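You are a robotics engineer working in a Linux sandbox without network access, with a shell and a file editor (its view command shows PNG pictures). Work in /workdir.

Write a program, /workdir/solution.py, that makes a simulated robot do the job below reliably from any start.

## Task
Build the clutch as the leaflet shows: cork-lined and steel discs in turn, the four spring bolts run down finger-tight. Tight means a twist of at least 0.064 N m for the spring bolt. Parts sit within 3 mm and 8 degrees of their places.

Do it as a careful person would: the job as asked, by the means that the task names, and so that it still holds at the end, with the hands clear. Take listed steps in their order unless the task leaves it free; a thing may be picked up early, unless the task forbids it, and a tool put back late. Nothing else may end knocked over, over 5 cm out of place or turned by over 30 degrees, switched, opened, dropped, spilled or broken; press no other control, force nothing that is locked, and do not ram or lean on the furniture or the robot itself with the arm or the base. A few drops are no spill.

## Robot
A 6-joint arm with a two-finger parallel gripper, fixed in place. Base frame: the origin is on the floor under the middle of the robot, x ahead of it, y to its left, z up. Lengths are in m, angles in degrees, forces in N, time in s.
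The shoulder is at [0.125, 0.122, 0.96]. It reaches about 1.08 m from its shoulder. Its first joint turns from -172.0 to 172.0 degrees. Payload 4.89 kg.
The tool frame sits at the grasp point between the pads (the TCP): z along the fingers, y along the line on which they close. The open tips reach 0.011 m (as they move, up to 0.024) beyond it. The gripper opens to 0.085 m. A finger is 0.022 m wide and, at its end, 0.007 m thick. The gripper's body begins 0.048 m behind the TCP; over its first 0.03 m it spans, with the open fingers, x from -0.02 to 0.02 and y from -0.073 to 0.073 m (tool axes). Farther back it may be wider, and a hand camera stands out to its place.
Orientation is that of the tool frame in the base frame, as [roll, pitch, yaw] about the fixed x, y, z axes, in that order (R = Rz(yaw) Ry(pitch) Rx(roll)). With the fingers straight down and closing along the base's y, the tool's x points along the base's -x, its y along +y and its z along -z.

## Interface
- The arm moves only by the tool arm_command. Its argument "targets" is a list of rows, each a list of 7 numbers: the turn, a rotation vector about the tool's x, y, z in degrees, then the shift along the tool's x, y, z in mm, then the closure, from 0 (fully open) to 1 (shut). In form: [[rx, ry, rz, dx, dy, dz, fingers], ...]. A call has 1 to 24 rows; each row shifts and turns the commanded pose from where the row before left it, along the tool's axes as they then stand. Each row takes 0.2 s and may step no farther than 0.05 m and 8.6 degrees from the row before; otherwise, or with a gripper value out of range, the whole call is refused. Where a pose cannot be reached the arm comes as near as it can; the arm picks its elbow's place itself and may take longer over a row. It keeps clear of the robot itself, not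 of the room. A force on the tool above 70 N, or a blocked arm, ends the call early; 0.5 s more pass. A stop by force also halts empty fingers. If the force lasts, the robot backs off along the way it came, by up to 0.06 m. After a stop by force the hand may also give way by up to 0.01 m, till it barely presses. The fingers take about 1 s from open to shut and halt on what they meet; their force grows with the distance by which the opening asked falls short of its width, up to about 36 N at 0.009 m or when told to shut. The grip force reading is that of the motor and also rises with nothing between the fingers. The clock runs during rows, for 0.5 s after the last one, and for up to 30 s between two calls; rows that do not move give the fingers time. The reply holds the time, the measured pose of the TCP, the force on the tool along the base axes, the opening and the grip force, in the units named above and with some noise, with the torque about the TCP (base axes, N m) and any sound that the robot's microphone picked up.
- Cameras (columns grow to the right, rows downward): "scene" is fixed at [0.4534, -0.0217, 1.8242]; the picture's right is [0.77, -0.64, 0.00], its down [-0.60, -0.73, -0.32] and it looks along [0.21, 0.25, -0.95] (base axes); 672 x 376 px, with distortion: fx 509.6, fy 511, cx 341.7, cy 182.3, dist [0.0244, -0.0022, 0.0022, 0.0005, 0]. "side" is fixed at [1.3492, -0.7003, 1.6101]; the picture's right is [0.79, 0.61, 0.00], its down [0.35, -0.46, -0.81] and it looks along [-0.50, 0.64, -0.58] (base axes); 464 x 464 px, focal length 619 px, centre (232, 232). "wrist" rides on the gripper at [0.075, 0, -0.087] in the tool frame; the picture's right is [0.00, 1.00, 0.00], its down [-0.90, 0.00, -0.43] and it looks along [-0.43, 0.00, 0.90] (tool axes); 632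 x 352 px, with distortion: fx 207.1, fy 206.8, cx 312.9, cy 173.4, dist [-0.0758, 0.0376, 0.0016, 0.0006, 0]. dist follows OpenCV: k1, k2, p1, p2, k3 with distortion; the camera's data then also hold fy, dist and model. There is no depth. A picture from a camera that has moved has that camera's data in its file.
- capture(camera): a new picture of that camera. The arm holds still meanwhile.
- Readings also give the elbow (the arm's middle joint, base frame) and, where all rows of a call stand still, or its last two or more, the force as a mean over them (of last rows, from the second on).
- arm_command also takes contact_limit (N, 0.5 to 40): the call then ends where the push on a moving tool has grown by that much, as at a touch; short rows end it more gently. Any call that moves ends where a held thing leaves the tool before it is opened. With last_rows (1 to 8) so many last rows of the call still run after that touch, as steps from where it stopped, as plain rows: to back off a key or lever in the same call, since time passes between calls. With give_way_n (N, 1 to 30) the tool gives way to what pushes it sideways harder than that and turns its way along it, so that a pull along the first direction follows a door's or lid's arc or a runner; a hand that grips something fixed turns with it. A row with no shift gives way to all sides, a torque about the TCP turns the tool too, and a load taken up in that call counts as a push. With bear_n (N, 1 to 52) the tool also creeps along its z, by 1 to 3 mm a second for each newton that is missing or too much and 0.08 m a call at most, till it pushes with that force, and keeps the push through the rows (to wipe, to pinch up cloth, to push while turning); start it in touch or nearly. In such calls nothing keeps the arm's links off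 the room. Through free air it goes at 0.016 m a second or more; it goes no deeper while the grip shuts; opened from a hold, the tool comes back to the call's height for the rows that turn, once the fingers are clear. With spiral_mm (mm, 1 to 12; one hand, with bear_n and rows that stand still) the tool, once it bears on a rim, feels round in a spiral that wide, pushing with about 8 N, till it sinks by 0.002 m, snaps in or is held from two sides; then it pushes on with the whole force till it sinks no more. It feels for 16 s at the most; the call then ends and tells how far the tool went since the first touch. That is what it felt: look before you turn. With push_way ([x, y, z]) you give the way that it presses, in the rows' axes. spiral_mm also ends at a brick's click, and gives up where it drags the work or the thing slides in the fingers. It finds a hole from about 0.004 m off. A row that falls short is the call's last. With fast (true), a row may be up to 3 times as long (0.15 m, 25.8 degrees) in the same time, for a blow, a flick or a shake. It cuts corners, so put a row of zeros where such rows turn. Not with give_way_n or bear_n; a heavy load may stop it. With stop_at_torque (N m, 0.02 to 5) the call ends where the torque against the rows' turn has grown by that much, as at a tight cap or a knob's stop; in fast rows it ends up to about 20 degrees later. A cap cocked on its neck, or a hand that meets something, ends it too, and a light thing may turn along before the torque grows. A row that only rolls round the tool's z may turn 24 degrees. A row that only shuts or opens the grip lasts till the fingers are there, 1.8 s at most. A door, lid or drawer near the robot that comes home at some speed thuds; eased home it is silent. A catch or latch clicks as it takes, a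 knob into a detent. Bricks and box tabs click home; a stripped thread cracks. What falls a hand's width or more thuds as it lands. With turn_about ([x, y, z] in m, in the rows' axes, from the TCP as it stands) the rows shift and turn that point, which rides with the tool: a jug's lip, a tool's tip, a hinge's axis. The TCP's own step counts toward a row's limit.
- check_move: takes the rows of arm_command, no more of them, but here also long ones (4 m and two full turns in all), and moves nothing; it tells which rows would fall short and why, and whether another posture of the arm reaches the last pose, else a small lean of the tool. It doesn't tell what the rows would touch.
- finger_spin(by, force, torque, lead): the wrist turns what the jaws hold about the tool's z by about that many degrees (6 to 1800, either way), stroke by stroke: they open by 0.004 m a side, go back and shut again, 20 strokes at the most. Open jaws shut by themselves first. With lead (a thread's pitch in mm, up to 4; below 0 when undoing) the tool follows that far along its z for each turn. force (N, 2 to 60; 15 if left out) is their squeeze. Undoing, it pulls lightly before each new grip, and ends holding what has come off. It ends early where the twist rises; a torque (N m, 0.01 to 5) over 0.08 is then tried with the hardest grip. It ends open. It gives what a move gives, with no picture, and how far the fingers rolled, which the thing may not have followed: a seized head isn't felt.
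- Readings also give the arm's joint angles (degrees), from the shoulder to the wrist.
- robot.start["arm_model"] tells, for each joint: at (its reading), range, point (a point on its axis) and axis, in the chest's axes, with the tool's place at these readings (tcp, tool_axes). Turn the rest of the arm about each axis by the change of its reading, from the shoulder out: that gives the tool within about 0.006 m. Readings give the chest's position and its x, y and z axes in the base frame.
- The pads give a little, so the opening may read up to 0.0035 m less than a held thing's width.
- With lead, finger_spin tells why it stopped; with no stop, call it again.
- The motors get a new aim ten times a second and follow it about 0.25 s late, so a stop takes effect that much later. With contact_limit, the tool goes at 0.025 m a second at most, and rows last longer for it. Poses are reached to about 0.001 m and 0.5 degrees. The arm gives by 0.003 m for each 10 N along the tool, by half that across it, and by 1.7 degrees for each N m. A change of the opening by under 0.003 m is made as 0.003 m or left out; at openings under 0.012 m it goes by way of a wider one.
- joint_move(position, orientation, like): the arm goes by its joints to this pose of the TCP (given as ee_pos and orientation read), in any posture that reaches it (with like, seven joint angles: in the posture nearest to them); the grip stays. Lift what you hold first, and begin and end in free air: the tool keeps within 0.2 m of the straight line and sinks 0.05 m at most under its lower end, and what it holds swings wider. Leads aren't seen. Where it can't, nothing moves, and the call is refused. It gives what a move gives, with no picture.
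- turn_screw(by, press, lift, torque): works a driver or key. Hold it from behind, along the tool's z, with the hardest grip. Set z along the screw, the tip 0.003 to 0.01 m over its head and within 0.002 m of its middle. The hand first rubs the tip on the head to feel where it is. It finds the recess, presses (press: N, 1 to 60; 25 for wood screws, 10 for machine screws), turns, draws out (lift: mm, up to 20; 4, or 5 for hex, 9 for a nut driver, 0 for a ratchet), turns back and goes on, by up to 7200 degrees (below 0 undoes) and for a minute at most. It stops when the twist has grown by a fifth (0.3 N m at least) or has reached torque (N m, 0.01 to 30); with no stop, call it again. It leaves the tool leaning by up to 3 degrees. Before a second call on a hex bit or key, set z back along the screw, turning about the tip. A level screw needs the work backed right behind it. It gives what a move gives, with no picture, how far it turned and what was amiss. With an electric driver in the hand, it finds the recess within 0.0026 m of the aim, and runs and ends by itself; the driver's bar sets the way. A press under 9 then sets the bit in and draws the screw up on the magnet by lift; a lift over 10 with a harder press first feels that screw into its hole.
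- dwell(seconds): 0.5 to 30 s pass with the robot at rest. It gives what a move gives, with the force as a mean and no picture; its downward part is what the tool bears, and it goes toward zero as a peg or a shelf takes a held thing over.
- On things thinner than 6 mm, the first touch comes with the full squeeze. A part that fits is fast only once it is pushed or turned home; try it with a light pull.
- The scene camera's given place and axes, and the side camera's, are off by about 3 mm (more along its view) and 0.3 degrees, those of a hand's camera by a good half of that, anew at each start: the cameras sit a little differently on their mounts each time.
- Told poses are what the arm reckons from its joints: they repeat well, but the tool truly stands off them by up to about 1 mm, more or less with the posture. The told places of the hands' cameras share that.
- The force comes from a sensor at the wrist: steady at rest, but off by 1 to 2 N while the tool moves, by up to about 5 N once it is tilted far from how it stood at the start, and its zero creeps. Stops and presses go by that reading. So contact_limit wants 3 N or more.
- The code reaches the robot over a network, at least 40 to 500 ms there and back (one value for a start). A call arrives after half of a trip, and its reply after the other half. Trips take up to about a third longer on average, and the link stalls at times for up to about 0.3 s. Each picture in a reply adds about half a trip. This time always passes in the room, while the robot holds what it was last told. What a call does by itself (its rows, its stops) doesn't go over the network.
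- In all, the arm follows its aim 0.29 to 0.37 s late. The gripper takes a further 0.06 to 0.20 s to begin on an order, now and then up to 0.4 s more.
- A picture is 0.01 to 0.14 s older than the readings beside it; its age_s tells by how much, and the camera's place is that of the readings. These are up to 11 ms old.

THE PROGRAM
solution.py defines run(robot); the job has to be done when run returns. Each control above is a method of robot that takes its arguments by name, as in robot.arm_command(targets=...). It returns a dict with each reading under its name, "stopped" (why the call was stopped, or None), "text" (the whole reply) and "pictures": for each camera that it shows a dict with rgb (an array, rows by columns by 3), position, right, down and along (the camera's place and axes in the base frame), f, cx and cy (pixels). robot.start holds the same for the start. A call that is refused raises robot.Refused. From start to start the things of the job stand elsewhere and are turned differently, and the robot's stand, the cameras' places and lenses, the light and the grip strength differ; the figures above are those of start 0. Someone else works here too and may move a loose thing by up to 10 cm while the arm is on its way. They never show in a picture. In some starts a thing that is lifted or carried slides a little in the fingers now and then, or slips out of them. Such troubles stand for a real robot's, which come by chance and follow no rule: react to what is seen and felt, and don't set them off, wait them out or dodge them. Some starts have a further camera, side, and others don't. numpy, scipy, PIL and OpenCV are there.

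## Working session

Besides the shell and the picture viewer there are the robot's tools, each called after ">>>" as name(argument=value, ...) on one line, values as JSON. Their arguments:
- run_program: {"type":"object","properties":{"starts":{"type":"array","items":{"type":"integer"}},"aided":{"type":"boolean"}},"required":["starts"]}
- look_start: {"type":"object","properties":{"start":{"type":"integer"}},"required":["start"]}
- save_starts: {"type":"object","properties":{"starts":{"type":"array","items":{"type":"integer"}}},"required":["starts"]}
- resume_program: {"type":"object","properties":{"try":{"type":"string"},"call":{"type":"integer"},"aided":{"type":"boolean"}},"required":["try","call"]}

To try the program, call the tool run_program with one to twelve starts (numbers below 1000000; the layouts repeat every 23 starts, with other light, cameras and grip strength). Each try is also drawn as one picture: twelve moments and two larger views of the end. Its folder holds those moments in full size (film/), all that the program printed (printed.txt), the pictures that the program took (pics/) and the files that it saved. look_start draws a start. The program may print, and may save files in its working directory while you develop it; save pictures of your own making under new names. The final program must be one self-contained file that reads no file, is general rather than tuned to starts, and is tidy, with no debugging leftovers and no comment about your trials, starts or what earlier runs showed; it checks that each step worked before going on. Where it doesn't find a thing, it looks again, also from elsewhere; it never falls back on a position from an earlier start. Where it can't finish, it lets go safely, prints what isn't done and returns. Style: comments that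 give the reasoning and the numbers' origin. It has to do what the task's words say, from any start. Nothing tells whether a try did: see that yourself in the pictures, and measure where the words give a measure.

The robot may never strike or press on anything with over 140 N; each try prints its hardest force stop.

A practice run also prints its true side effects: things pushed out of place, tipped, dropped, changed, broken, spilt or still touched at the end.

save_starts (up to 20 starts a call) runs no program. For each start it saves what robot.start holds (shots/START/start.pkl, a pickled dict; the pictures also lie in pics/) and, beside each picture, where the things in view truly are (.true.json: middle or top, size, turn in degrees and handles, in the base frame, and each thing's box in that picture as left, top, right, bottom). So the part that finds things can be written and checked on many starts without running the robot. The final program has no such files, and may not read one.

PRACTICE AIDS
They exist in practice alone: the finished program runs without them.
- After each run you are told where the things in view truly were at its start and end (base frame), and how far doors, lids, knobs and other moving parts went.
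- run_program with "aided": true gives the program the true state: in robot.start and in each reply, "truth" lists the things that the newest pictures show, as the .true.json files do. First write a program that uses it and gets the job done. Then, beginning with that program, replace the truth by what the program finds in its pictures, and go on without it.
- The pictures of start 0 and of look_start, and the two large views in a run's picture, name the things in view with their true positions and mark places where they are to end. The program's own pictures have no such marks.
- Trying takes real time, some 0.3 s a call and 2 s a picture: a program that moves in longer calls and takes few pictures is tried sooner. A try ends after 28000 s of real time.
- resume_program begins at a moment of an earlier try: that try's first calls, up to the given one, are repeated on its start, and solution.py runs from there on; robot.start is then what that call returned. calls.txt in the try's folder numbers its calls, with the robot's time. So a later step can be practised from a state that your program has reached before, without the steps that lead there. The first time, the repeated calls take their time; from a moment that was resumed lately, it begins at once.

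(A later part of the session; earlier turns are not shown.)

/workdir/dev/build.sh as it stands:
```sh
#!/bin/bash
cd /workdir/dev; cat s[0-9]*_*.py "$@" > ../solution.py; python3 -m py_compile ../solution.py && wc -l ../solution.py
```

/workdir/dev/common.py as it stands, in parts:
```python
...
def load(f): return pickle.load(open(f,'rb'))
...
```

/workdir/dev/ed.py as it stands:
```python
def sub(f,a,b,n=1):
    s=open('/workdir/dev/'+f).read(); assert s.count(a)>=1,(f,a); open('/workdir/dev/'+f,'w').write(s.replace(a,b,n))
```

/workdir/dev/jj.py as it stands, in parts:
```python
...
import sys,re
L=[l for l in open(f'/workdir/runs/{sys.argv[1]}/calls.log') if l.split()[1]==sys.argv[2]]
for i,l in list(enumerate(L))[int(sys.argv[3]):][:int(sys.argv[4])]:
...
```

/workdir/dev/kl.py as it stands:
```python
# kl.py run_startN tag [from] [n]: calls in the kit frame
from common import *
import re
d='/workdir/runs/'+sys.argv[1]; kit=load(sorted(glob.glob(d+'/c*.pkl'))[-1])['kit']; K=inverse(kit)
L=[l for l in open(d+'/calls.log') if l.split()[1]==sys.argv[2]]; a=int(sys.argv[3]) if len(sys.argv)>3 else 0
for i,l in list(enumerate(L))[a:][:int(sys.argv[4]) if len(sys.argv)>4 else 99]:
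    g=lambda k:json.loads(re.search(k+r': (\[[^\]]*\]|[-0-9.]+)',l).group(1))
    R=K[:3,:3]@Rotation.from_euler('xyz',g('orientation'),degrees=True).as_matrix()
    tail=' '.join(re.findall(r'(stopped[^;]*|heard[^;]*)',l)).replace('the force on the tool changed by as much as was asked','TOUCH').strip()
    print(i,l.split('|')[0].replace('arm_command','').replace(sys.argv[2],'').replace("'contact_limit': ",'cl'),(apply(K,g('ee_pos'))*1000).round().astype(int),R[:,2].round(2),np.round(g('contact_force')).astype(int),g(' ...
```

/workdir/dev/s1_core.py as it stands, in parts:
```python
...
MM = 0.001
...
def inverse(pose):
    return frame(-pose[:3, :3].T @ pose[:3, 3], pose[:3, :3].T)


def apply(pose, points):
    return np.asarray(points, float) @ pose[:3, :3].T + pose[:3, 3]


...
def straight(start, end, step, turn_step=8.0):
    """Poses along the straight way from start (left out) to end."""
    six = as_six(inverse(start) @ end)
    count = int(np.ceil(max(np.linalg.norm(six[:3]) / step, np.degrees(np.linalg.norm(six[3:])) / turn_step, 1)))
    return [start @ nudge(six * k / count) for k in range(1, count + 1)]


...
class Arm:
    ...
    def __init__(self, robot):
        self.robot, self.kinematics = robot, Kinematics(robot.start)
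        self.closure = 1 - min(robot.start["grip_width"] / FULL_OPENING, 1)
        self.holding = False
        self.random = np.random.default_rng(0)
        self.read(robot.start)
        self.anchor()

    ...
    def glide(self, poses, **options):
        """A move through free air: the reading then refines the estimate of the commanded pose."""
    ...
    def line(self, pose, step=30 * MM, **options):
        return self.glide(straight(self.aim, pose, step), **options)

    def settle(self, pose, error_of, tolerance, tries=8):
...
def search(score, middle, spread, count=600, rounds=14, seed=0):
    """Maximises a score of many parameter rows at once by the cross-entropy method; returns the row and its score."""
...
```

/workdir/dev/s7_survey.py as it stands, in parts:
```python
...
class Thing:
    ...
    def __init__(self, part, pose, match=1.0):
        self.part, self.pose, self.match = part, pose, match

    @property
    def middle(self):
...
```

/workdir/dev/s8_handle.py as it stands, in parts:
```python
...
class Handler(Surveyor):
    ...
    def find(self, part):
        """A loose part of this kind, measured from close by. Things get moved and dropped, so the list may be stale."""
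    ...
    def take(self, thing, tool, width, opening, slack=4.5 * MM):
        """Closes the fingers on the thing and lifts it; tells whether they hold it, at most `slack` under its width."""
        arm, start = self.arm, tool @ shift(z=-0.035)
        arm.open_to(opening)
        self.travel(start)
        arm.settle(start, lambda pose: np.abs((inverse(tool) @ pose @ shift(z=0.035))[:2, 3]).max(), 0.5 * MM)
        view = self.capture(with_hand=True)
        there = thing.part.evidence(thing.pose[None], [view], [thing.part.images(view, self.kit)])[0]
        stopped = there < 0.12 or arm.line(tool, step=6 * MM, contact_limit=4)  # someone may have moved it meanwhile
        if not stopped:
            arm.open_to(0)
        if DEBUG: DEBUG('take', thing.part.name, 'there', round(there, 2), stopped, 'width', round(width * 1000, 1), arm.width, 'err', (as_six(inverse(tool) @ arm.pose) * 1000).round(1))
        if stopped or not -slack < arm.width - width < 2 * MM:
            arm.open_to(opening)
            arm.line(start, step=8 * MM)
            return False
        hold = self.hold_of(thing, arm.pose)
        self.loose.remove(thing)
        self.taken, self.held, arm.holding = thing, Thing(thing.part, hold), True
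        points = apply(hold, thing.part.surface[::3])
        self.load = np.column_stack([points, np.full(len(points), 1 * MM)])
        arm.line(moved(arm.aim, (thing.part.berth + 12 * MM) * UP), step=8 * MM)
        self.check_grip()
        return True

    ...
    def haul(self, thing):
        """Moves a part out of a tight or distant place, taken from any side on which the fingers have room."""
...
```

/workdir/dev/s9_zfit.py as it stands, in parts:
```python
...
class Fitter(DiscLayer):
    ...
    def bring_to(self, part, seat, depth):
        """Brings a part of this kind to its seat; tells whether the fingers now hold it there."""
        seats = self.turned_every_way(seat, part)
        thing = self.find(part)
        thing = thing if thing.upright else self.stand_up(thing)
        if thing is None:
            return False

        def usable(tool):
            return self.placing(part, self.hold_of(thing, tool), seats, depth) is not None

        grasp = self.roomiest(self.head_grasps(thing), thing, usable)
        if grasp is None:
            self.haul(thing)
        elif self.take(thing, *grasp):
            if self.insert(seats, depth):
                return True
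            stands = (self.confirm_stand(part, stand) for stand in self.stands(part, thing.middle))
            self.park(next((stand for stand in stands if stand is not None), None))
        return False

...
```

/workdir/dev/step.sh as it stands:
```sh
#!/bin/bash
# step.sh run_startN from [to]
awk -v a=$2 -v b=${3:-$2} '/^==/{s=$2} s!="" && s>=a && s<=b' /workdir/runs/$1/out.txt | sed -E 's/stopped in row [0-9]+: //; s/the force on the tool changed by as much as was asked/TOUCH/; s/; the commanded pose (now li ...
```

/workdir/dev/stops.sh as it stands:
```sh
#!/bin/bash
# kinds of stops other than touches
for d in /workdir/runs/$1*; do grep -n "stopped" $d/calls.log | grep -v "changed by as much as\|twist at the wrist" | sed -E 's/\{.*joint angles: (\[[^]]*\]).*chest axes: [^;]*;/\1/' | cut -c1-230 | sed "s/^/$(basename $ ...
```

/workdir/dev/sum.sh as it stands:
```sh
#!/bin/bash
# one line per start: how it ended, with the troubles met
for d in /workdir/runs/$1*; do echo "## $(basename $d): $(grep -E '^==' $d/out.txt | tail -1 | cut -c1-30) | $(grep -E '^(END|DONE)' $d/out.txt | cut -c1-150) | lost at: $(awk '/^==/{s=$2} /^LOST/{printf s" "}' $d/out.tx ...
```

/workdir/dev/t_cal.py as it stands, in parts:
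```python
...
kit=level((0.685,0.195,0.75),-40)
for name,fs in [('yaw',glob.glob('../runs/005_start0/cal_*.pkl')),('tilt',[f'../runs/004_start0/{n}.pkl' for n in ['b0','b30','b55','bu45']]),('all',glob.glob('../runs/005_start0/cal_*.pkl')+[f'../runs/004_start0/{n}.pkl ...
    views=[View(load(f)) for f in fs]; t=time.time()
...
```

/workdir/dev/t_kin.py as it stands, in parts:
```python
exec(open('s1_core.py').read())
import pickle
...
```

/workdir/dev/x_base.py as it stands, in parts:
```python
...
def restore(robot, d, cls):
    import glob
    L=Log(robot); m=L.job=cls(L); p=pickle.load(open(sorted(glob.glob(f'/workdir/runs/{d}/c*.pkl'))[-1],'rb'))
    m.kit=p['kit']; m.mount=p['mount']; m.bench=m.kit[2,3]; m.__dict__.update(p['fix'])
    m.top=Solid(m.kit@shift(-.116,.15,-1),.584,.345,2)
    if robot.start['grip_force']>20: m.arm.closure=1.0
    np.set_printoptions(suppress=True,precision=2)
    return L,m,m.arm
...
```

>>> run_program(starts=[39,40,42,43,44,37,46,49,50,51,52,53], aided=true)

```text
start 39: the program ran to its end; ended at 2229 s after 804 calls; force stops 0; side effects: none; picture: runs/043_start39/film.png
truly, at the start (base frame, m): cork-lined disc middle [0.357, 0.499, 0.819], turned 45.0 degrees; steel disc middle [0.463, 0.392, 0.818], turned 135.0 degrees; cork-lined disc middle [0.378, 0.477, 0.819], turned 45.0 degrees; steel disc middle [0.484, 0.371, 0.818], turned 135.0 degrees; cork-lined disc middle [0.4, 0.456, 0.819], turned 45.0 degrees; steel disc middle [0.506, 0.35, 0.818], turned 135.0 degrees; cork-lined disc middle [0.421, 0.435, 0.819], turned 45.0 degrees; steel disc middle [0.527, 0.329, 0.818], turned -45.0 degrees; cork-lined disc middle [0.442, 0.414, 0.819], turned 45.0 degrees; push piece middle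 [1.068, 0.096, 0.765], turned -125.0 degrees; release bearing middle [0.772, 0.308, 0.754], turned 119.0 degrees; pressure plate middle [0.845, 0.123, 0.76], turned 35.0 degrees; clutch spring middle [0.849, -0.175, 0.763], turned -102.0 degrees; clutch spring middle [0.918, -0.105, 0.763], turned -46.0 degrees; clutch spring middle [0.479, 0.223, 0.763], turned -134.0 degrees; clutch spring middle [0.993, 0.116, 0.763], turned -48.0 degrees
truly, at the end (base frame, m):

start 40: the program ran to its end; ended at 1320 s after 643 calls; force stops 0; side effects: none; picture: runs/043_start40/film.png
truly, at the start (base frame, m): cork-lined disc middle [0.322, 0.463, 0.819], turned 45.0 degrees; steel disc middle [0.428, 0.357, 0.818], turned 135.0 degrees; cork-lined disc middle [0.343, 0.442, 0.819], turned 45.0 degrees; steel disc middle [0.449, 0.336, 0.818], turned 135.0 degrees; cork-lined disc middle [0.364, 0.421, 0.819], turned 45.0 degrees; steel disc middle [0.47, 0.315, 0.818], turned 135.0 degrees; cork-lined disc middle [0.385, 0.4, 0.819], turned 45.0 degrees; steel disc middle [0.491, 0.294, 0.818], turned -45.0 degrees; cork-lined disc middle [0.407, 0.378, 0.819], turned 45.0 degrees; push piece middle [0.664, 0.331, 0.765], turned -97.0 degrees; release bearing middle [0.671, -0.083, 0.754], turned -68.0 degrees; pressure plate middle [0.785, 0.045, 0.76], turned 48.0 degrees; clutch spring middle [0.659, -0.03, 0.763], turned 92.0 degrees; clutch spring middle [0.934, 0.079, 0.763], turned -21.0 degrees; clutch spring middle [0.721, 0.131, 0.763], turned -108.0 degrees; clutch spring middle [0.497, 0.134, 0.763], turned 74.0 degrees
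truly, at the end (base frame, m):

start 42: the program ran to its end; ended at 2480 s after 816 calls; force stops 0; side effects: none; picture: runs/043_start42/film.png
truly, at the start (base frame, m): cork-lined disc middle [0.392, 0.463, 0.819], turned 45.0 degrees; steel disc middle [0.499, 0.357, 0.818], turned 135.0 degrees; cork-lined disc middle [0.414, 0.442, 0.819], turned 45.0 degrees; steel disc middle [0.52, 0.336, 0.818], turned 135.0 degrees; cork-lined disc middle [0.435, 0.421, 0.819], turned 45.0 degrees; steel disc middle [0.541, 0.315, 0.818], turned 135.0 degrees; cork-lined disc middle [0.456, 0.4, 0.819], turned 45.0 degrees; steel disc middle [0.562, 0.294, 0.818], turned -45.0 degrees; cork-lined disc middle [0.477, 0.378, 0.819], turned 45.0 degrees; push piece middle [1.05, 0.062, 0.765], turned 96.0 degrees; release bearing middle [0.598, 0.082, 0.754], turned -101.0 degrees; pressure plate middle [0.857, 0.101, 0.76], turned -20.0 degrees; clutch spring middle [0.74, 0.307, 0.763], turned -66.0 degrees; clutch spring middle [0.48, 0.187, 0.763], turned 47.0 degrees; clutch spring middle [0.735, -0.065, 0.763], turned 12.0 degrees; clutch spring middle [0.556, 0.127, 0.763], turned -44.0 degrees
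truly, at the end (base frame, m):

start 43: the program ran to its end; ended at 2233 s after 821 calls; force stops 0; side effects: none; picture: runs/043_start43/film.png
truly, at the start (base frame, m): cork-lined disc middle [0.392, 0.675, 0.819], turned 45.0 degrees; steel disc middle [0.499, 0.569, 0.818], turned 135.0 degrees; cork-lined disc middle [0.414, 0.654, 0.819], turned 45.0 degrees; steel disc middle [0.52, 0.548, 0.818], turned 135.0 degrees; cork-lined disc middle [0.435, 0.633, 0.819], turned 45.0 degrees; steel disc middle [0.541, 0.527, 0.818], turned 135.0 degrees; cork-lined disc middle [0.456, 0.612, 0.819], turned 45.0 degrees; steel disc middle [0.562, 0.506, 0.818], turned -45.0 degrees; cork-lined disc middle [0.477, 0.59, 0.819], turned 45.0 degrees; push piece middle [0.804, 0.468, 0.765], turned -174.0 degrees; release bearing middle [0.833, 0.385, 0.754], turned -103.0 degrees; pressure plate middle [0.885, 0.233, 0.76], turned 77.0 degrees; clutch spring middle [0.619, 0.262, 0.763], turned 158.0 degrees; clutch spring middle [0.584, 0.289, 0.763], turned 87.0 degrees; clutch spring middle [0.876, -0.008, 0.763], turned -157.0 degrees; clutch spring middle [0.555, 0.381, 0.763], turned 170.0 degrees
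truly, at the end (base frame, m):

start 44: the program ran to its end; ended at 2058 s after 737 calls; force stops 0; side effects: none; picture: runs/043_start44/film.png
truly, at the start (base frame, m): cork-lined disc middle [0.392, 0.605, 0.819], turned 45.0 degrees; steel disc middle [0.499, 0.498, 0.818], turned 135.0 degrees; cork-lined disc middle [0.414, 0.583, 0.819], turned 45.0 degrees; steel disc middle [0.52, 0.477, 0.818], turned 135.0 degrees; cork-lined disc middle [0.435, 0.562, 0.819], turned 45.0 degrees; steel disc middle [0.541, 0.456, 0.818], turned 135.0 degrees; cork-lined disc middle [0.456, 0.541, 0.819], turned 45.0 degrees; steel disc middle [0.562, 0.435, 0.818], turned -45.0 degrees; cork-lined disc middle [0.477, 0.52, 0.819], turned 45.0 degrees; push piece middle [0.92, 0.146, 0.765], turned 82.0 degrees; release bearing middle [0.872, 0.23, 0.754], turned 15.0 degrees; pressure plate middle [1.041, 0.305, 0.76], turned 164.0 degrees; clutch spring middle [1.066, 0.123, 0.763], turned 16.0 degrees; clutch spring middle [0.546, 0.289, 0.763], turned -23.0 degrees; clutch spring middle [0.96, 0.037, 0.763], turned 18.0 degrees; clutch spring middle [0.719, 0.184, 0.763], turned -8.0 degrees
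truly, at the end (base frame, m):

start 37: the program ran to its end; ended at 2311 s after 874 calls; force stops 0; side effects: none; picture: runs/043_start37/film.png
truly, at the start (base frame, m): cork-lined disc middle [0.357, 0.499, 0.819], turned 45.0 degrees; steel disc middle [0.463, 0.392, 0.818], turned 135.0 degrees; cork-lined disc middle [0.378, 0.477, 0.819], turned 45.0 degrees; steel disc middle [0.484, 0.371, 0.818], turned 135.0 degrees; cork-lined disc middle [0.4, 0.456, 0.819], turned 45.0 degrees; steel disc middle [0.506, 0.35, 0.818], turned 135.0 degrees; cork-lined disc middle [0.421, 0.435, 0.819], turned 45.0 degrees; steel disc middle [0.527, 0.329, 0.818], turned -45.0 degrees; cork-lined disc middle [0.442, 0.414, 0.819], turned 45.0 degrees; push piece middle [0.751, 0.257, 0.765], turned 136.0 degrees; release bearing middle [0.769, 0.126, 0.754], turned 25.0 degrees; pressure plate middle [0.972, 0.143, 0.76], turned 153.0 degrees; clutch spring middle [0.951, -0.024, 0.763], turned -103.0 degrees; clutch spring middle [0.487, 0.198, 0.763], turned 102.0 degrees; clutch spring middle [0.929, -0.065, 0.763], turned -128.0 degrees; clutch spring middle [0.576, 0.109, 0.763], turned -131.0 degrees
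truly, at the end (base frame, m):

start 46: the program ran to its end; ended at 2164 s after 745 calls; force stops 0; side effects: none; picture: runs/043_start46/film.png
truly, at the start (base frame, m): cork-lined disc middle [0.392, 0.463, 0.819], turned 45.0 degrees; steel disc middle [0.499, 0.357, 0.818], turned 135.0 degrees; cork-lined disc middle [0.414, 0.442, 0.819], turned 45.0 degrees; steel disc middle [0.52, 0.336, 0.818], turned 135.0 degrees; cork-lined disc middle [0.435, 0.421, 0.819], turned 45.0 degrees; steel disc middle [0.541, 0.315, 0.818], turned 135.0 degrees; cork-lined disc middle [0.456, 0.4, 0.819], turned 45.0 degrees; steel disc middle [0.562, 0.294, 0.818], turned -45.0 degrees; cork-lined disc middle [0.477, 0.378, 0.819], turned 45.0 degrees; push piece middle [0.927, -0.165, 0.765], turned 24.0 degrees; release bearing middle [0.869, -0.216, 0.754], turned 91.0 degrees; pressure plate middle [0.851, 0.079, 0.76], turned -44.0 degrees; clutch spring middle [0.921, 0.137, 0.763], turned 102.0 degrees; clutch spring middle [0.887, -0.118, 0.763], turned -145.0 degrees; clutch spring middle [0.518, 0.161, 0.763], turned 2.0 degrees; clutch spring middle [0.983, -0.128, 0.763], turned -7.0 degrees
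truly, at the end (base frame, m):

start 49: the program ran to its end; ended at 2225 s after 750 calls; force stops 0; side effects: none; picture: runs/043_start49/film.png
truly, at the start (base frame, m): cork-lined disc middle [0.392, 0.534, 0.819], turned 45.0 degrees; steel disc middle [0.499, 0.428, 0.818], turned 135.0 degrees; cork-lined disc middle [0.414, 0.513, 0.819], turned 45.0 degrees; steel disc middle [0.52, 0.406, 0.818], turned 135.0 degrees; cork-lined disc middle [0.435, 0.491, 0.819], turned 45.0 degrees; steel disc middle [0.541, 0.385, 0.818], turned 135.0 degrees; cork-lined disc middle [0.456, 0.47, 0.819], turned 45.0 degrees; steel disc middle [0.562, 0.364, 0.818], turned -45.0 degrees; cork-lined disc middle [0.477, 0.449, 0.819], turned 45.0 degrees; push piece middle [0.951, 0.131, 0.765], turned 33.0 degrees; release bearing middle [0.54, 0.227, 0.754], turned -77.0 degrees; pressure plate middle [0.824, 0.201, 0.76], turned 82.0 degrees; clutch spring middle [0.564, 0.153, 0.763], turned 49.0 degrees; clutch spring middle [1.041, 0.109, 0.763], turned 46.0 degrees; clutch spring middle [0.771, 0.1, 0.763], turned 70.0 degrees; clutch spring middle [0.669, 0.108, 0.763], turned -133.0 degrees
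truly, at the end (base frame, m):

start 50: the program ran to its end; ended at 2522 s after 787 calls; force stops 0; side effects: none; picture: runs/043_start50/film.png
truly, at the start (base frame, m): cork-lined disc middle [0.392, 0.463, 0.819], turned 45.0 degrees; steel disc middle [0.499, 0.357, 0.818], turned 135.0 degrees; cork-lined disc middle [0.414, 0.442, 0.819], turned 45.0 degrees; steel disc middle [0.52, 0.336, 0.818], turned 135.0 degrees; cork-lined disc middle [0.435, 0.421, 0.819], turned 45.0 degrees; steel disc middle [0.541, 0.315, 0.818], turned 135.0 degrees; cork-lined disc middle [0.456, 0.4, 0.819], turned 45.0 degrees; steel disc middle [0.562, 0.294, 0.818], turned -45.0 degrees; cork-lined disc middle [0.477, 0.378, 0.819], turned 45.0 degrees; push piece middle [0.913, -0.134, 0.765], turned -91.0 degrees; release bearing middle [0.887, -0.172, 0.754], turned -30.0 degrees; pressure plate middle [0.875, 0.097, 0.76], turned -3.0 degrees; clutch spring middle [0.776, -0.041, 0.763], turned -149.0 degrees; clutch spring middle [0.495, 0.222, 0.763], turned -160.0 degrees; clutch spring middle [0.831, -0.033, 0.763], turned -75.0 degrees; clutch spring middle [1.067, 0.113, 0.763], turned -101.0 degrees
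truly, at the end (base frame, m):

start 51: the program ran to its end; ended at 2337 s after 850 calls; force stops 0; side effects: none; picture: runs/043_start51/film.png
truly, at the start (base frame, m): cork-lined disc middle [0.392, 0.605, 0.819], turned 45.0 degrees; steel disc middle [0.499, 0.498, 0.818], turned 135.0 degrees; cork-lined disc middle [0.414, 0.583, 0.819], turned 45.0 degrees; steel disc middle [0.52, 0.477, 0.818], turned 135.0 degrees; cork-lined disc middle [0.435, 0.562, 0.819], turned 45.0 degrees; steel disc middle [0.541, 0.456, 0.818], turned 135.0 degrees; cork-lined disc middle [0.456, 0.541, 0.819], turned 45.0 degrees; steel disc middle [0.562, 0.435, 0.818], turned -45.0 degrees; cork-lined disc middle [0.477, 0.52, 0.819], turned 45.0 degrees; push piece middle [0.865, 0.275, 0.765], turned -136.0 degrees; release bearing middle [0.73, 0.451, 0.754], turned -164.0 degrees; pressure plate middle [0.824, 0.174, 0.76], turned 135.0 degrees; clutch spring middle [0.864, -0.062, 0.763], turned -16.0 degrees; clutch spring middle [0.581, 0.237, 0.763], turned 117.0 degrees; clutch spring middle [1.048, 0.172, 0.763], turned 56.0 degrees; clutch spring middle [0.664, 0.16, 0.763], turned 75.0 degrees
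truly, at the end (base frame, m):

start 52: the program ran to its end; ended at 2101 s after 780 calls; force stops 0; side effects: none; picture: runs/043_start52/film.png
truly, at the start (base frame, m): cork-lined disc middle [0.817, 0.032, 0.819], turned -45.0 degrees; steel disc middle [0.711, -0.075, 0.818], turned 45.0 degrees; cork-lined disc middle [0.795, 0.01, 0.819], turned -45.0 degrees; steel disc middle [0.689, -0.096, 0.818], turned 45.0 degrees; cork-lined disc middle [0.774, -0.011, 0.819], turned -45.0 degrees; steel disc middle [0.668, -0.117, 0.818], turned 45.0 degrees; cork-lined disc middle [0.753, -0.032, 0.819], turned -45.0 degrees; steel disc middle [0.647, -0.138, 0.818], turned -135.0 degrees; cork-lined disc middle [0.732, -0.053, 0.819], turned -45.0 degrees; push piece middle [0.358, -0.328, 0.765], turned -141.0 degrees; release bearing middle [0.381, -0.402, 0.754], turned 104.0 degrees; pressure plate middle [0.476, -0.453, 0.76], turned 49.0 degrees; clutch spring middle [0.619, -0.016, 0.763], turned 50.0 degrees; clutch spring middle [0.527, -0.124, 0.763], turned -159.0 degrees; clutch spring middle [0.282, -0.289, 0.763], turned 85.0 degrees; clutch spring middle [0.24, -0.345, 0.763], turned 84.0 degrees
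truly, at the end (base frame, m): cork-lined disc middle [0.555, -0.258, 0.786], turned 90.0 degrees; steel disc middle [0.555, -0.258, 0.804], turned 76.0 degrees; cork-lined disc middle [0.555, -0.258, 0.791], turned 90.0 degrees; steel disc middle [0.555, -0.258, 0.799], turned 76.0 degrees; cork-lined disc middle [0.555, -0.259, 0.796], turned 90.0 degrees; steel disc middle [0.555, -0.259, 0.793], turned 47.0 degrees; cork-lined disc middle [0.555, -0.259, 0.801], turned 90.0 degrees; steel disc middle [0.555, -0.259, 0.788], turned 45.0 degrees; cork-lined disc middle [0.555, -0.258, 0.806], turned 90.0 degrees; push piece middle [0.555, -0.258, 0.805], turned -109.0 degrees; release bearing middle [0.555, -0.258, 0.814], turned 149.0 degrees; pressure plate middle [0.555, -0.258, 0.818], turned 45.0 degrees; clutch spring middle [0.555, -0.286, 0.826], turned 95.0 degrees; clutch spring middle [0.527, -0.258, 0.826], turned 171.0 degrees; clutch spring middle [0.583, -0.258, 0.826], turned 40.0 degrees; clutch spring middle [0.555, -0.23, 0.826], turned 174.0 degrees

start 53: the program ran to its end; ended at 2574 s after 842 calls; force stops 0; side effects: none; picture: runs/043_start53/film.png
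truly, at the start (base frame, m): cork-lined disc middle [0.463, 0.463, 0.819], turned 45.0 degrees; steel disc middle [0.569, 0.357, 0.818], turned 135.0 degrees; cork-lined disc middle [0.484, 0.442, 0.819], turned 45.0 degrees; steel disc middle [0.591, 0.336, 0.818], turned 135.0 degrees; cork-lined disc middle [0.506, 0.421, 0.819], turned 45.0 degrees; steel disc middle [0.612, 0.315, 0.818], turned 135.0 degrees; cork-lined disc middle [0.527, 0.4, 0.819], turned 45.0 degrees; steel disc middle [0.633, 0.294, 0.818], turned -45.0 degrees; cork-lined disc middle [0.548, 0.378, 0.819], turned 45.0 degrees; push piece middle [0.849, -0.031, 0.765], turned 53.0 degrees; release bearing middle [0.841, -0.104, 0.754], turned 158.0 degrees; pressure plate middle [0.902, 0.102, 0.76], turned -144.0 degrees; clutch spring middle [1.081, 0.053, 0.763], turned -100.0 degrees; clutch spring middle [0.696, 0.038, 0.763], turned -147.0 degrees; clutch spring middle [0.893, -0.046, 0.763], turned 39.0 degrees; clutch spring middle [1.011, -0.102, 0.763], turned 75.0 degrees
truly, at the end (base frame, m): cork-lined disc middle [0.753, 0.201, 0.786], turned 45.0 degrees; steel disc middle [0.753, 0.201, 0.804], turned 105.0 degrees; cork-lined disc middle [0.753, 0.201, 0.791], turned 45.0 degrees; steel disc middle [0.753, 0.201, 0.799], turned 105.0 degrees; cork-lined disc middle [0.753, 0.202, 0.796], turned 45.0 degrees; steel disc middle [0.753, 0.202, 0.793], turned 103.0 degrees; cork-lined disc middle [0.753, 0.201, 0.801], turned 45.0 degrees; steel disc middle [0.753, 0.202, 0.788], turned 105.0 degrees; cork-lined disc middle [0.753, 0.201, 0.806], turned 45.0 degrees; push piece middle [0.753, 0.201, 0.805], turned 71.0 degrees; release bearing middle [0.753,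 0.201, 0.814], turned 173.0 degrees; pressure plate middle [0.754, 0.202, 0.818], turned -135.0 degrees; clutch spring middle [0.725, 0.202, 0.826], turned -130.0 degrees; clutch spring middle [0.781, 0.202, 0.826], turned 168.0 degrees; clutch spring middle [0.753, 0.229, 0.826], turned 84.0 degrees; clutch spring middle [0.753, 0.173, 0.826], turned 150.0 degrees
```

```bash
cd /workdir/dev; ./sum.sh 043; ./stops.sh 043 3 | cut -c1-200 | head -30; grep -c BALKED ../runs/043*/out.txt | tr '\n' ' ' | sed 's/..\/runs\///g'
```

```text
## 043_start37: == 19 spring bolt 4 169 2015 9 | DONE 2311 98 | lost at: 2 4 16 16  press 3 shuffle 0 spiral 1
## 043_start39: == 19 spring bolt 4 159 1936 1 | DONE 2229 115 | lost at: 9  press 3 shuffle 0 spiral 3
## 043_start40: == 16 spring bolt 1 100 884 63 | END GiveUp('the spring bolt will not go into its place')  | lost at:  press 3 shuffle 0 spiral 1
## 043_start42: == 19 spring bolt 4 165 2166 1 | DONE 2480 108 | lost at: 5  press 2 shuffle 3 spiral 5
## 043_start43: == 19 spring bolt 4 148 1933 8 | DONE 2232 96 | lost at:  press 8 shuffle 0 spiral 1
## 043_start44: == 19 spring bolt 4 135 1778 8 | DONE 2058 87 | lost at:  press 2 shuffle 0 spiral 2
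## 043_start46: == 19 spring bolt 4 138 1857 8 | DONE 2164 92 | lost at:  press 3 shuffle 0 spiral 1
## 043_start49: == 19 spring bolt 4 137 1928 8 | DONE 2225 91 | lost at:  press 3 shuffle 0 spiral 3
## 043_start50: == 19 spring bolt 4 155 2172 9 | DONE 2521 96 | lost at: 6  press 4 shuffle 0 spiral 1
## 043_start51: == 19 spring bolt 4 161 2017 9 | DONE 2337 109 | lost at: 4 17  press 3 shuffle 1 spiral 1
## 043_start52: == 19 spring bolt 4 146 1801 8 | DONE 2101 90 | lost at:  press 3 shuffle 0 spiral 1
## 043_start53: == 19 spring bolt 4 147 2137 8 | DONE 2574 102 | lost at: 19  press 3 shuffle 5 spiral 2
043_start37 83:241.8 s2 arm_command [42.8, 15.9, 0.0, 103.8, 119.7, 90.1, -2.6] stopped in row 5: the held thing left the tool; the commanded pose is now the measured one
043_start37 132:378.5 s4 arm_command [39.7, 16.2, 0.0, 105.5, 121.8, 90.0, -5.6] stopped in row 4: the held thing left the tool; the commanded pose is now the measured one
043_start37 370:957.7 s16 arm_command [-8.1, 30.8, 0.0, 115.5, 165.1, 83.0, -20.5] stopped in row 4: the held thing left the tool; the commanded pose is now the measured one
043_start39 196:573.9 s9 arm_command [-4.5, 31.1, 0.0, 93.6, 126.3, 60.7, -86.8] stopped in row 10: the held thing left the tool; the commanded pose is now the measured one
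043_start39 261:754.5 s10 arm_command [10.2, 30.0, 0.0, 98.4, 128.4, 90.9, -34.4] stopped in row 2: it sank and bears again, or is held from two sides; the commanded pose is now the measured one
043_start39 475:1420.3 s17 arm_command [-8.9, 51.4, 0.0, 69.3, 128.2, 97.7, 50.9] stopped in row 2: it sank and bears again, or is held from two sides; the commanded pose is now the measured one
043_start40 221:634.9 s10 arm_command [6.4, 24.9, 0.0, 107.0, 132.1, 89.2, -39.2] stopped in row 2: it sank and bears again, or is held from two sides; the commanded pose is now the measured one
043_start42 134:427.1 s5 arm_command [24.4, 25.6, 0.0, 90.5, 102.0, 93.3, -21.0] stopped in row 4: the held thing left the tool; the commanded pose is now the measured one
043_start42 254:817.9 s10 arm_command [6.5, 32.0, 0.0, 96.2, 129.8, 91.1, -39.5] stopped in row 2: it sank and bears again, or is held from two sides; the commanded pose is now the measured one
043_start42 407:1265.8 s16 arm_command [-18.0, 52.7, 0.0, 70.4, 136.6, 75.7, 133.8] stopped in row 2: it sank and bears again, or is held from two sides; the commanded pose is now the measured one
043_start43 265:756.2 s10 arm_command [23.1, 42.6, 0.0, 76.7, 120.3, 89.6, -22.0] stopped in row 2: it sank and bears again, or is held from two sides; the commanded pose is now the measured one
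043_start44 220:624.9 s10 arm_command [18.2, 39.3, 0.0, 82.0, 120.3, 90.3, -27.2] stopped in row 2: it sank and bears again, or is held from two sides; the commanded pose is now the measured one
043_start44 236:646.1 s10 arm_command [18.0, 37.5, 0.0, 82.5, 119.9, 90.1, -27.0] stopped in row 5: the held thing left the tool; the commanded pose is now the measured one
043_start44 433:1273.1 s17 arm_command [-2.4, 55.4, 0.0, 61.6, 126.3, 94.5, 27.1] stopped in row 2: it sank and bears again, or is held from two sides; the commanded pose is now the measured one
043_start46 224:657.0 s10 arm_command [6.2, 32.5, 0.0, 94.2, 126.6, 90.0, -38.4] stopped in row 2: it sank and bears again, or is held from two sides; the commanded pose is now the measured one
043_start49 222:681.7 s10 arm_command [12.0, 34.5, 0.0, 91.1, 126.7, 89.6, -33.5] stopped in row 2: it sank and bears again, or is held from two sides; the commanded pose is now the measured one
043_start49 253:751.4 s11 arm_command [12.3, 35.2, 0.0, 89.5, 124.5, 90.1, -32.7] stopped in row 2: it sank and bears again, or is held from two sides; the commanded pose is now the measured one
043_start49 569:2015.7 s19 arm_command [-10.8, 52.3, 0.0, 69.8, 136.0, 83.3, -25.4] stopped in row 2: it sank and bears again, or is held from two sides; the commanded pose is now the measured one
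043_start50 160:553.3 s6 arm_command [31.4, 15.8, 0.0, 106.5, 122.2, 89.8, -14.1] stopped in row 4: the held thing left the tool; the commanded pose is now the measured one
043_start50 244:829.9 s10 arm_command [5.8, 32.5, 0.0, 94.5, 126.7, 89.0, -39.9] stopped in row 2: it sank and bears again, or is held from two sides; the commanded pose is now the measured one
043_start51 123:369.9 s4 arm_command [44.9, 28.6, 0.0, 85.2, 114.0, 90.1, 0.1] stopped in row 5: the held thing left the tool; the commanded pose is now the measured one
043_start51 249:718.3 s10 arm_command [18.2, 38.2, 0.0, 84.5, 123.8, 90.5, -26.9] stopped in row 2: it sank and bears again, or is held from two sides; the commanded pose is now the measured one
043_start51 457:1357.3 s17 arm_command [-7.5, 45.3, 0.0, 113.4, 205.8, 83.9, -5.6] stopped in row 4: the held thing left the tool; the commanded pose is now the measured one
043_start52 246:644.3 s10 arm_command [-42.1, 21.6, 0.0, 112.0, 133.6, 89.0, -87.5] stopped in row 2: it sank and bears again, or is held from two sides; the commanded pose is now the measured one
043_start52 263:665.4 s10 arm_command [-41.3, 20.5, 0.0, 111.1, 131.5, 90.1, -86.3] stopped in row 4: the held thing left the tool; the commanded pose is now the measured one
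043_start53 269:855.3 s10 arm_command [5.8, 39.5, 0.0, 81.8, 122.1, 90.7, -38.7] stopped in row 2: it sank and bears again, or is held from two sides; the commanded pose is now the measured one
043_start53 303:934.1 s11 arm_command [5.6, 40.0, 0.0, 81.1, 121.5, 90.1, -38.9] stopped in row 2: it sank and bears again, or is held from two sides; the commanded pose is now the measured one
043_start53 585:2164.4 s19 arm_command [-5.9, 79.2, 0.0, 20.5, 123.7, 108.7, -144.9] stopped in row 4: the held thing left the tool; the commanded pose is now the measured one
043_start37/out.txt:0 043_start39/out.txt:0 043_start40/out.txt:0 043_start42/out.txt:0 043_start43/out.txt:0 043_start44/out.txt:0 043_start46/out.txt:0 043_start49/out.txt:0 043_start50/out.txt:0 043_start51/out.txt:0 043_start52/out.txt:0 043_start53/out.txt:0 
```

```bash
cd /workdir/dev; ./step.sh 043_start40 16 16 130 | head -40; python3 kl.py 043_start44 s10 20 12 | cut -c1-150; ./step.sh 043_start44 10 10 130
```

```text
== 16 spring bolt 1 100 884 63
inspect spring bolt [0.38 0.38 0.35] [ 78. -152.4 10. ] -0.32
take spring bolt there 0.42 None width 18.0 0.0189 err [ 0.1 0.2 -0.9 -3.1 0. -1.1]
inspect spring bolt [0.39 0.46 0.48] [ 211.7 -118.2 7.4] 0.38
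hole [0.94 0.8 ]
take spring bolt there 0.4 None width 12.0 0.014 err [ 0. 0.2 0.5 0.4 -1.7 -0.2]
inspect spring bolt [0.41 0.44 0.46] [ 211.6 -118.1 7.4] 0.38
hole [0.92 0.77]
take spring bolt there 0.38 None width 12.0 0.014 err [ 0.1 0.1 -0.6 -1.5 0. 1. ]
inspect spring bolt [0.41 0.42 0.46] [ 211.7 -118.1 7.4] 0.38
hole [0.93 0.77]
take spring bolt there 0.39 None width 12.0 0.014 err [ 0.7 -0.1 0.1 -3.6 -3.5 0.1]
inspect spring bolt [0.41 0.43 0.45] [ 211.7 -118. 7.4] 0.38
hole [0.94 0.8 ]
take spring bolt there 0.4 None width 12.0 0.014 err [ 1. 0.1 -0.4 -2.2 -3.5 -0.8]
inspect spring bolt [0.42 0.47 0.44] [ 211.7 -117.9 7.4] 0.38
hole [0.95 0.81]
take spring bolt there 0.44 None width 12.0 0.014 err [ 0.6 -0.4 -0.1 4.4 -1.7 -0.6]
inspect spring bolt [0.43 0.45 0.47] [ 211.7 -117.8 7.4] 0.38
hole [0.95 0.8 ]
take spring bolt there 0.4 None width 12.0 0.014 err [ 0.5 -0.2 0.2 4.1 0. 0.7]
inspect spring bolt [0.42 0.44 0.46] [ 211.7 -117.6 7.4] 0.38
hole [0.94 0.79]
take spring bolt there 0.4 None width 12.0 0.014 err [ 0. -0. 0.1 -1. 0. -2.7]
inspect spring bolt [0.4 0.44 0.47] [ 211.7 -117.5 7.4] 0.38
hole [0.94 0.79]
take spring bolt there 0.39 None width 12.0 0.014 err [ 0. 0.2 -0.4 -4.6 -3.5 -2.7]
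inspect spring bolt [0.38 0.42 0.45] [ 211.9 -117.6 7.4] 0.38
hole [0.93 0.78]
take spring bolt there 0.4 None width 12.0 0.014 err [ 0. -0.5 -0.8 2.4 -1.7 -0.4]
inspect spring bolt [0.4 0.45 0.45] [ 211.8 -117.5 7.4] 0.38
hole [0.94 0.8 ]
take spring bolt there 0.4 None width 12.0 0.014 err [ 0.4 -0.6 -0.6 -4. -3.5 1.4]
inspect spring bolt [0.4 0.43 0.45] [ 212. -117.4 7.4] 0.38
hole [0.94 0.8 ]
take spring bolt there 0.41 None width 12.0 0.014 err [ 0.3 -0.6 -0.8 1.2 -3.5 3.7]
END GiveUp('the spring bolt will not go into its place') 
20 634.6   {} rows 2  [ 0  0 98] [ 0.  0. -1.] [ 0 -1  4] 0.0143 
21 635.8   {} rows 2  [ 0  0 98] [ 0.  0. -1.] [-2 -1 10] 0.0143 
22 637.0   {} rows 2  [ 0  0 98] [ 0.  0. -1.] [-3 -2 14] 0.0143 
23 638.1   {} rows 2  [ 0  0 97] [ 0.  0. -1.] [-4 -2 19] 0.0149 
24 639.3   {} rows 2  [ 0  0 96] [ 0.  0. -1.] [-5 -2 21] 0.0149 
25 640.5   {} rows 2  [ 0  0 93] [ 0.  0. -1.] [-4 -2 21] 0.0149 
26 641.6   {} rows 2  [ 0  0 92] [ 0.    0.01 -1.  ] [-5 -2 25] 0.0149 
27 642.8   {} rows 2  [ 0  0 92] [-0.    0.01 -1.  ] [-6 -2 28] 0.0149 
28 644.6   {} rows 2  [ 0  1 92] [ 0.  0. -1.] [-7 -2 33] 0.0124 
29 646.1   {} rows 7  [  0   0 109] [-0. -0. -1.] [0 0 0] 0.014 stopped in row 5: the held thing left the tool
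30 648.1   {} rows 1  [  0   0 109] [-0. -0. -1.] [0 0 0] 0.0853 
31 650.8   {} rows 9  [ 12  11 139] [ 0.2   0.2  -0.96] [ 0  0 -1] 0.0853 
== 10 the release bearing 61 582 50
inspect release bearing [0.73 0.57 0.56] [213.9 53.7 4.5] 1.0
take release bearing there 0.6 None width 24.0 0.024 err [-0.3 0.2 -0.2 1.7 -0. -3.5]
insert release bearing True [-0. 0.2 2.6] [ 0.5 -0.1 0. ]
 spiral [ 1.1 1.1 -1. ] [ 0.9 -0.4 0.6]
pressed 0.5 33
sees release bearing 0.5 0.8
```

```bash
cd /workdir/dev; python3 - <<'E'
from ed import sub
sub('s8_handle.py',"if stopped or not -slack < arm.width - width < 2 * MM:\n","if stopped or not -slack < arm.width - width < 3 * MM:  # a hexagon is 2 mm wider across its corners\n            thing.misses += 1\n")
sub('s7_survey.py',"        self.part, self.pose, self.match = part, pose, match\n","        self.part, self.pose, self.match = part, pose, match\n        self.misses = 0  # how often the fingers have failed to take it as it lies\n")
sub('s9_zfit.py','''        thing = self.find(part)
        thing = thing if''','''        thing = self.find(part)
        if thing.misses % 3 == 2:  # laid down anew, it may be easier to take
            self.haul(thing)
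            return False
        thing = thing if''')
sub('s1_core.py','''        return self.glide(straight(self.aim, pose, step), **options)
''','''        stopped = self.glide(straight(self.aim, pose, step), **options)
        if "left the tool" in (stopped or "") and not self.holding:  # what the fingertips pressed on counts as held
            stopped = self.glide(straight(self.aim, pose, step), **options)
        return stopped
''')
E
cat > t_x.py <<'E'
from common import *
import re
for d in sorted(glob.glob('/workdir/runs/0[34][1358]_start*')):
    if not os.path.exists(d+'/calls.log'): continue
    fs=sorted(glob.glob(d+'/c*.pkl')); 
    if not fs or load(fs[-1]).get('kit') is None: continue
    K=inverse(load(fs[-1])['kit']); prev=0; g0=None; pw=1
    for l in open(d+'/calls.log'):
        g=lambda k:json.loads(re.search(k+r': (\[[^\]]*\]|[-0-9.]+)',l).group(1))
        t=float(l.split()[0]); p=apply(K,g('ee_pos'))*1000; w=g('grip_width'); f=g('grip_force')
        if f>15 and w>.001 and prev<15: g0=(t,p)
        if g0 and f>15 and w<.001 and pw>.001 and prev>15: print(d[-11:].replace('_start',':'),l.split()[1],round(t-g0[0],1),(p-g0[1]).round().astype(int).tolist(),p.round().astype(int).tolist(),end=' | ')
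        prev=f; pw=w
E
python3 t_x.py
```

```text
031:13 arm_command 4.4 [0, 1, 3] [-125, -108, 29] | 033:13 dwell 11.6 [0, 1, 31] [-183, -175, 57] | 035:11 s5 2.5 [0, 0, 45] [-210, -19, 182] | 038:28 s1 1.7 [0, 0, 24] [-152, -21, 162] | 038:28 s15 4.3 [-288, 129, 50] [126, -29, 88] | 038:29 s3 1.8 [0, 0, 28] [-180, -20, 166] | 038:30 s4 1.8 [0, 0, 32] [-330, -19, 169] | 038:33 s2 2.0 [0, 0, 38] [-359, -22, 174] | 038:33 s16 1.5 [0, 0, 25] [197, -142, 49] | 041:37 s7 3.3 [41, -1, 26] [-200, -20, 164] | 041:43 s11 41.2 [-32, -136, 5] [239, -120, 39] | 041:45 s1 1.9 [0, 0, 24] [-150, -20, 161] | 043:37 s2 2.3 [0, 0, 45] [-359, -19, 183] | 043:37 s4 1.8 [0, 0, 32] [-329, -18, 170] | 043:37 s16 1.4 [0, 0, 26] [140, -87, 54] | 043:37 s16 1.5 [0, 0, 25] [152, -84, 50] | 043:39 s9 4.8 [-316, -152, 96] [80, 30, 142] | 043:42 s5 2.0 [0, 0, 29] [-208, 0, 163] | 043:50 s6 2.1 [0, 0, 30] [-299, -18, 169] | 043:51 s4 2.4 [0, 0, 44] [-330, -20, 183] | 043:51 s17 1.5 [0, 0, 26] [252, -137, 53] | 043:53 s19 1.9 [0, 0, 26] [384, 35, 54] | 
```

```bash
cd /workdir/dev; ./build.sh x_base.py x_all.py
```

```text
2163 ../solution.py
```

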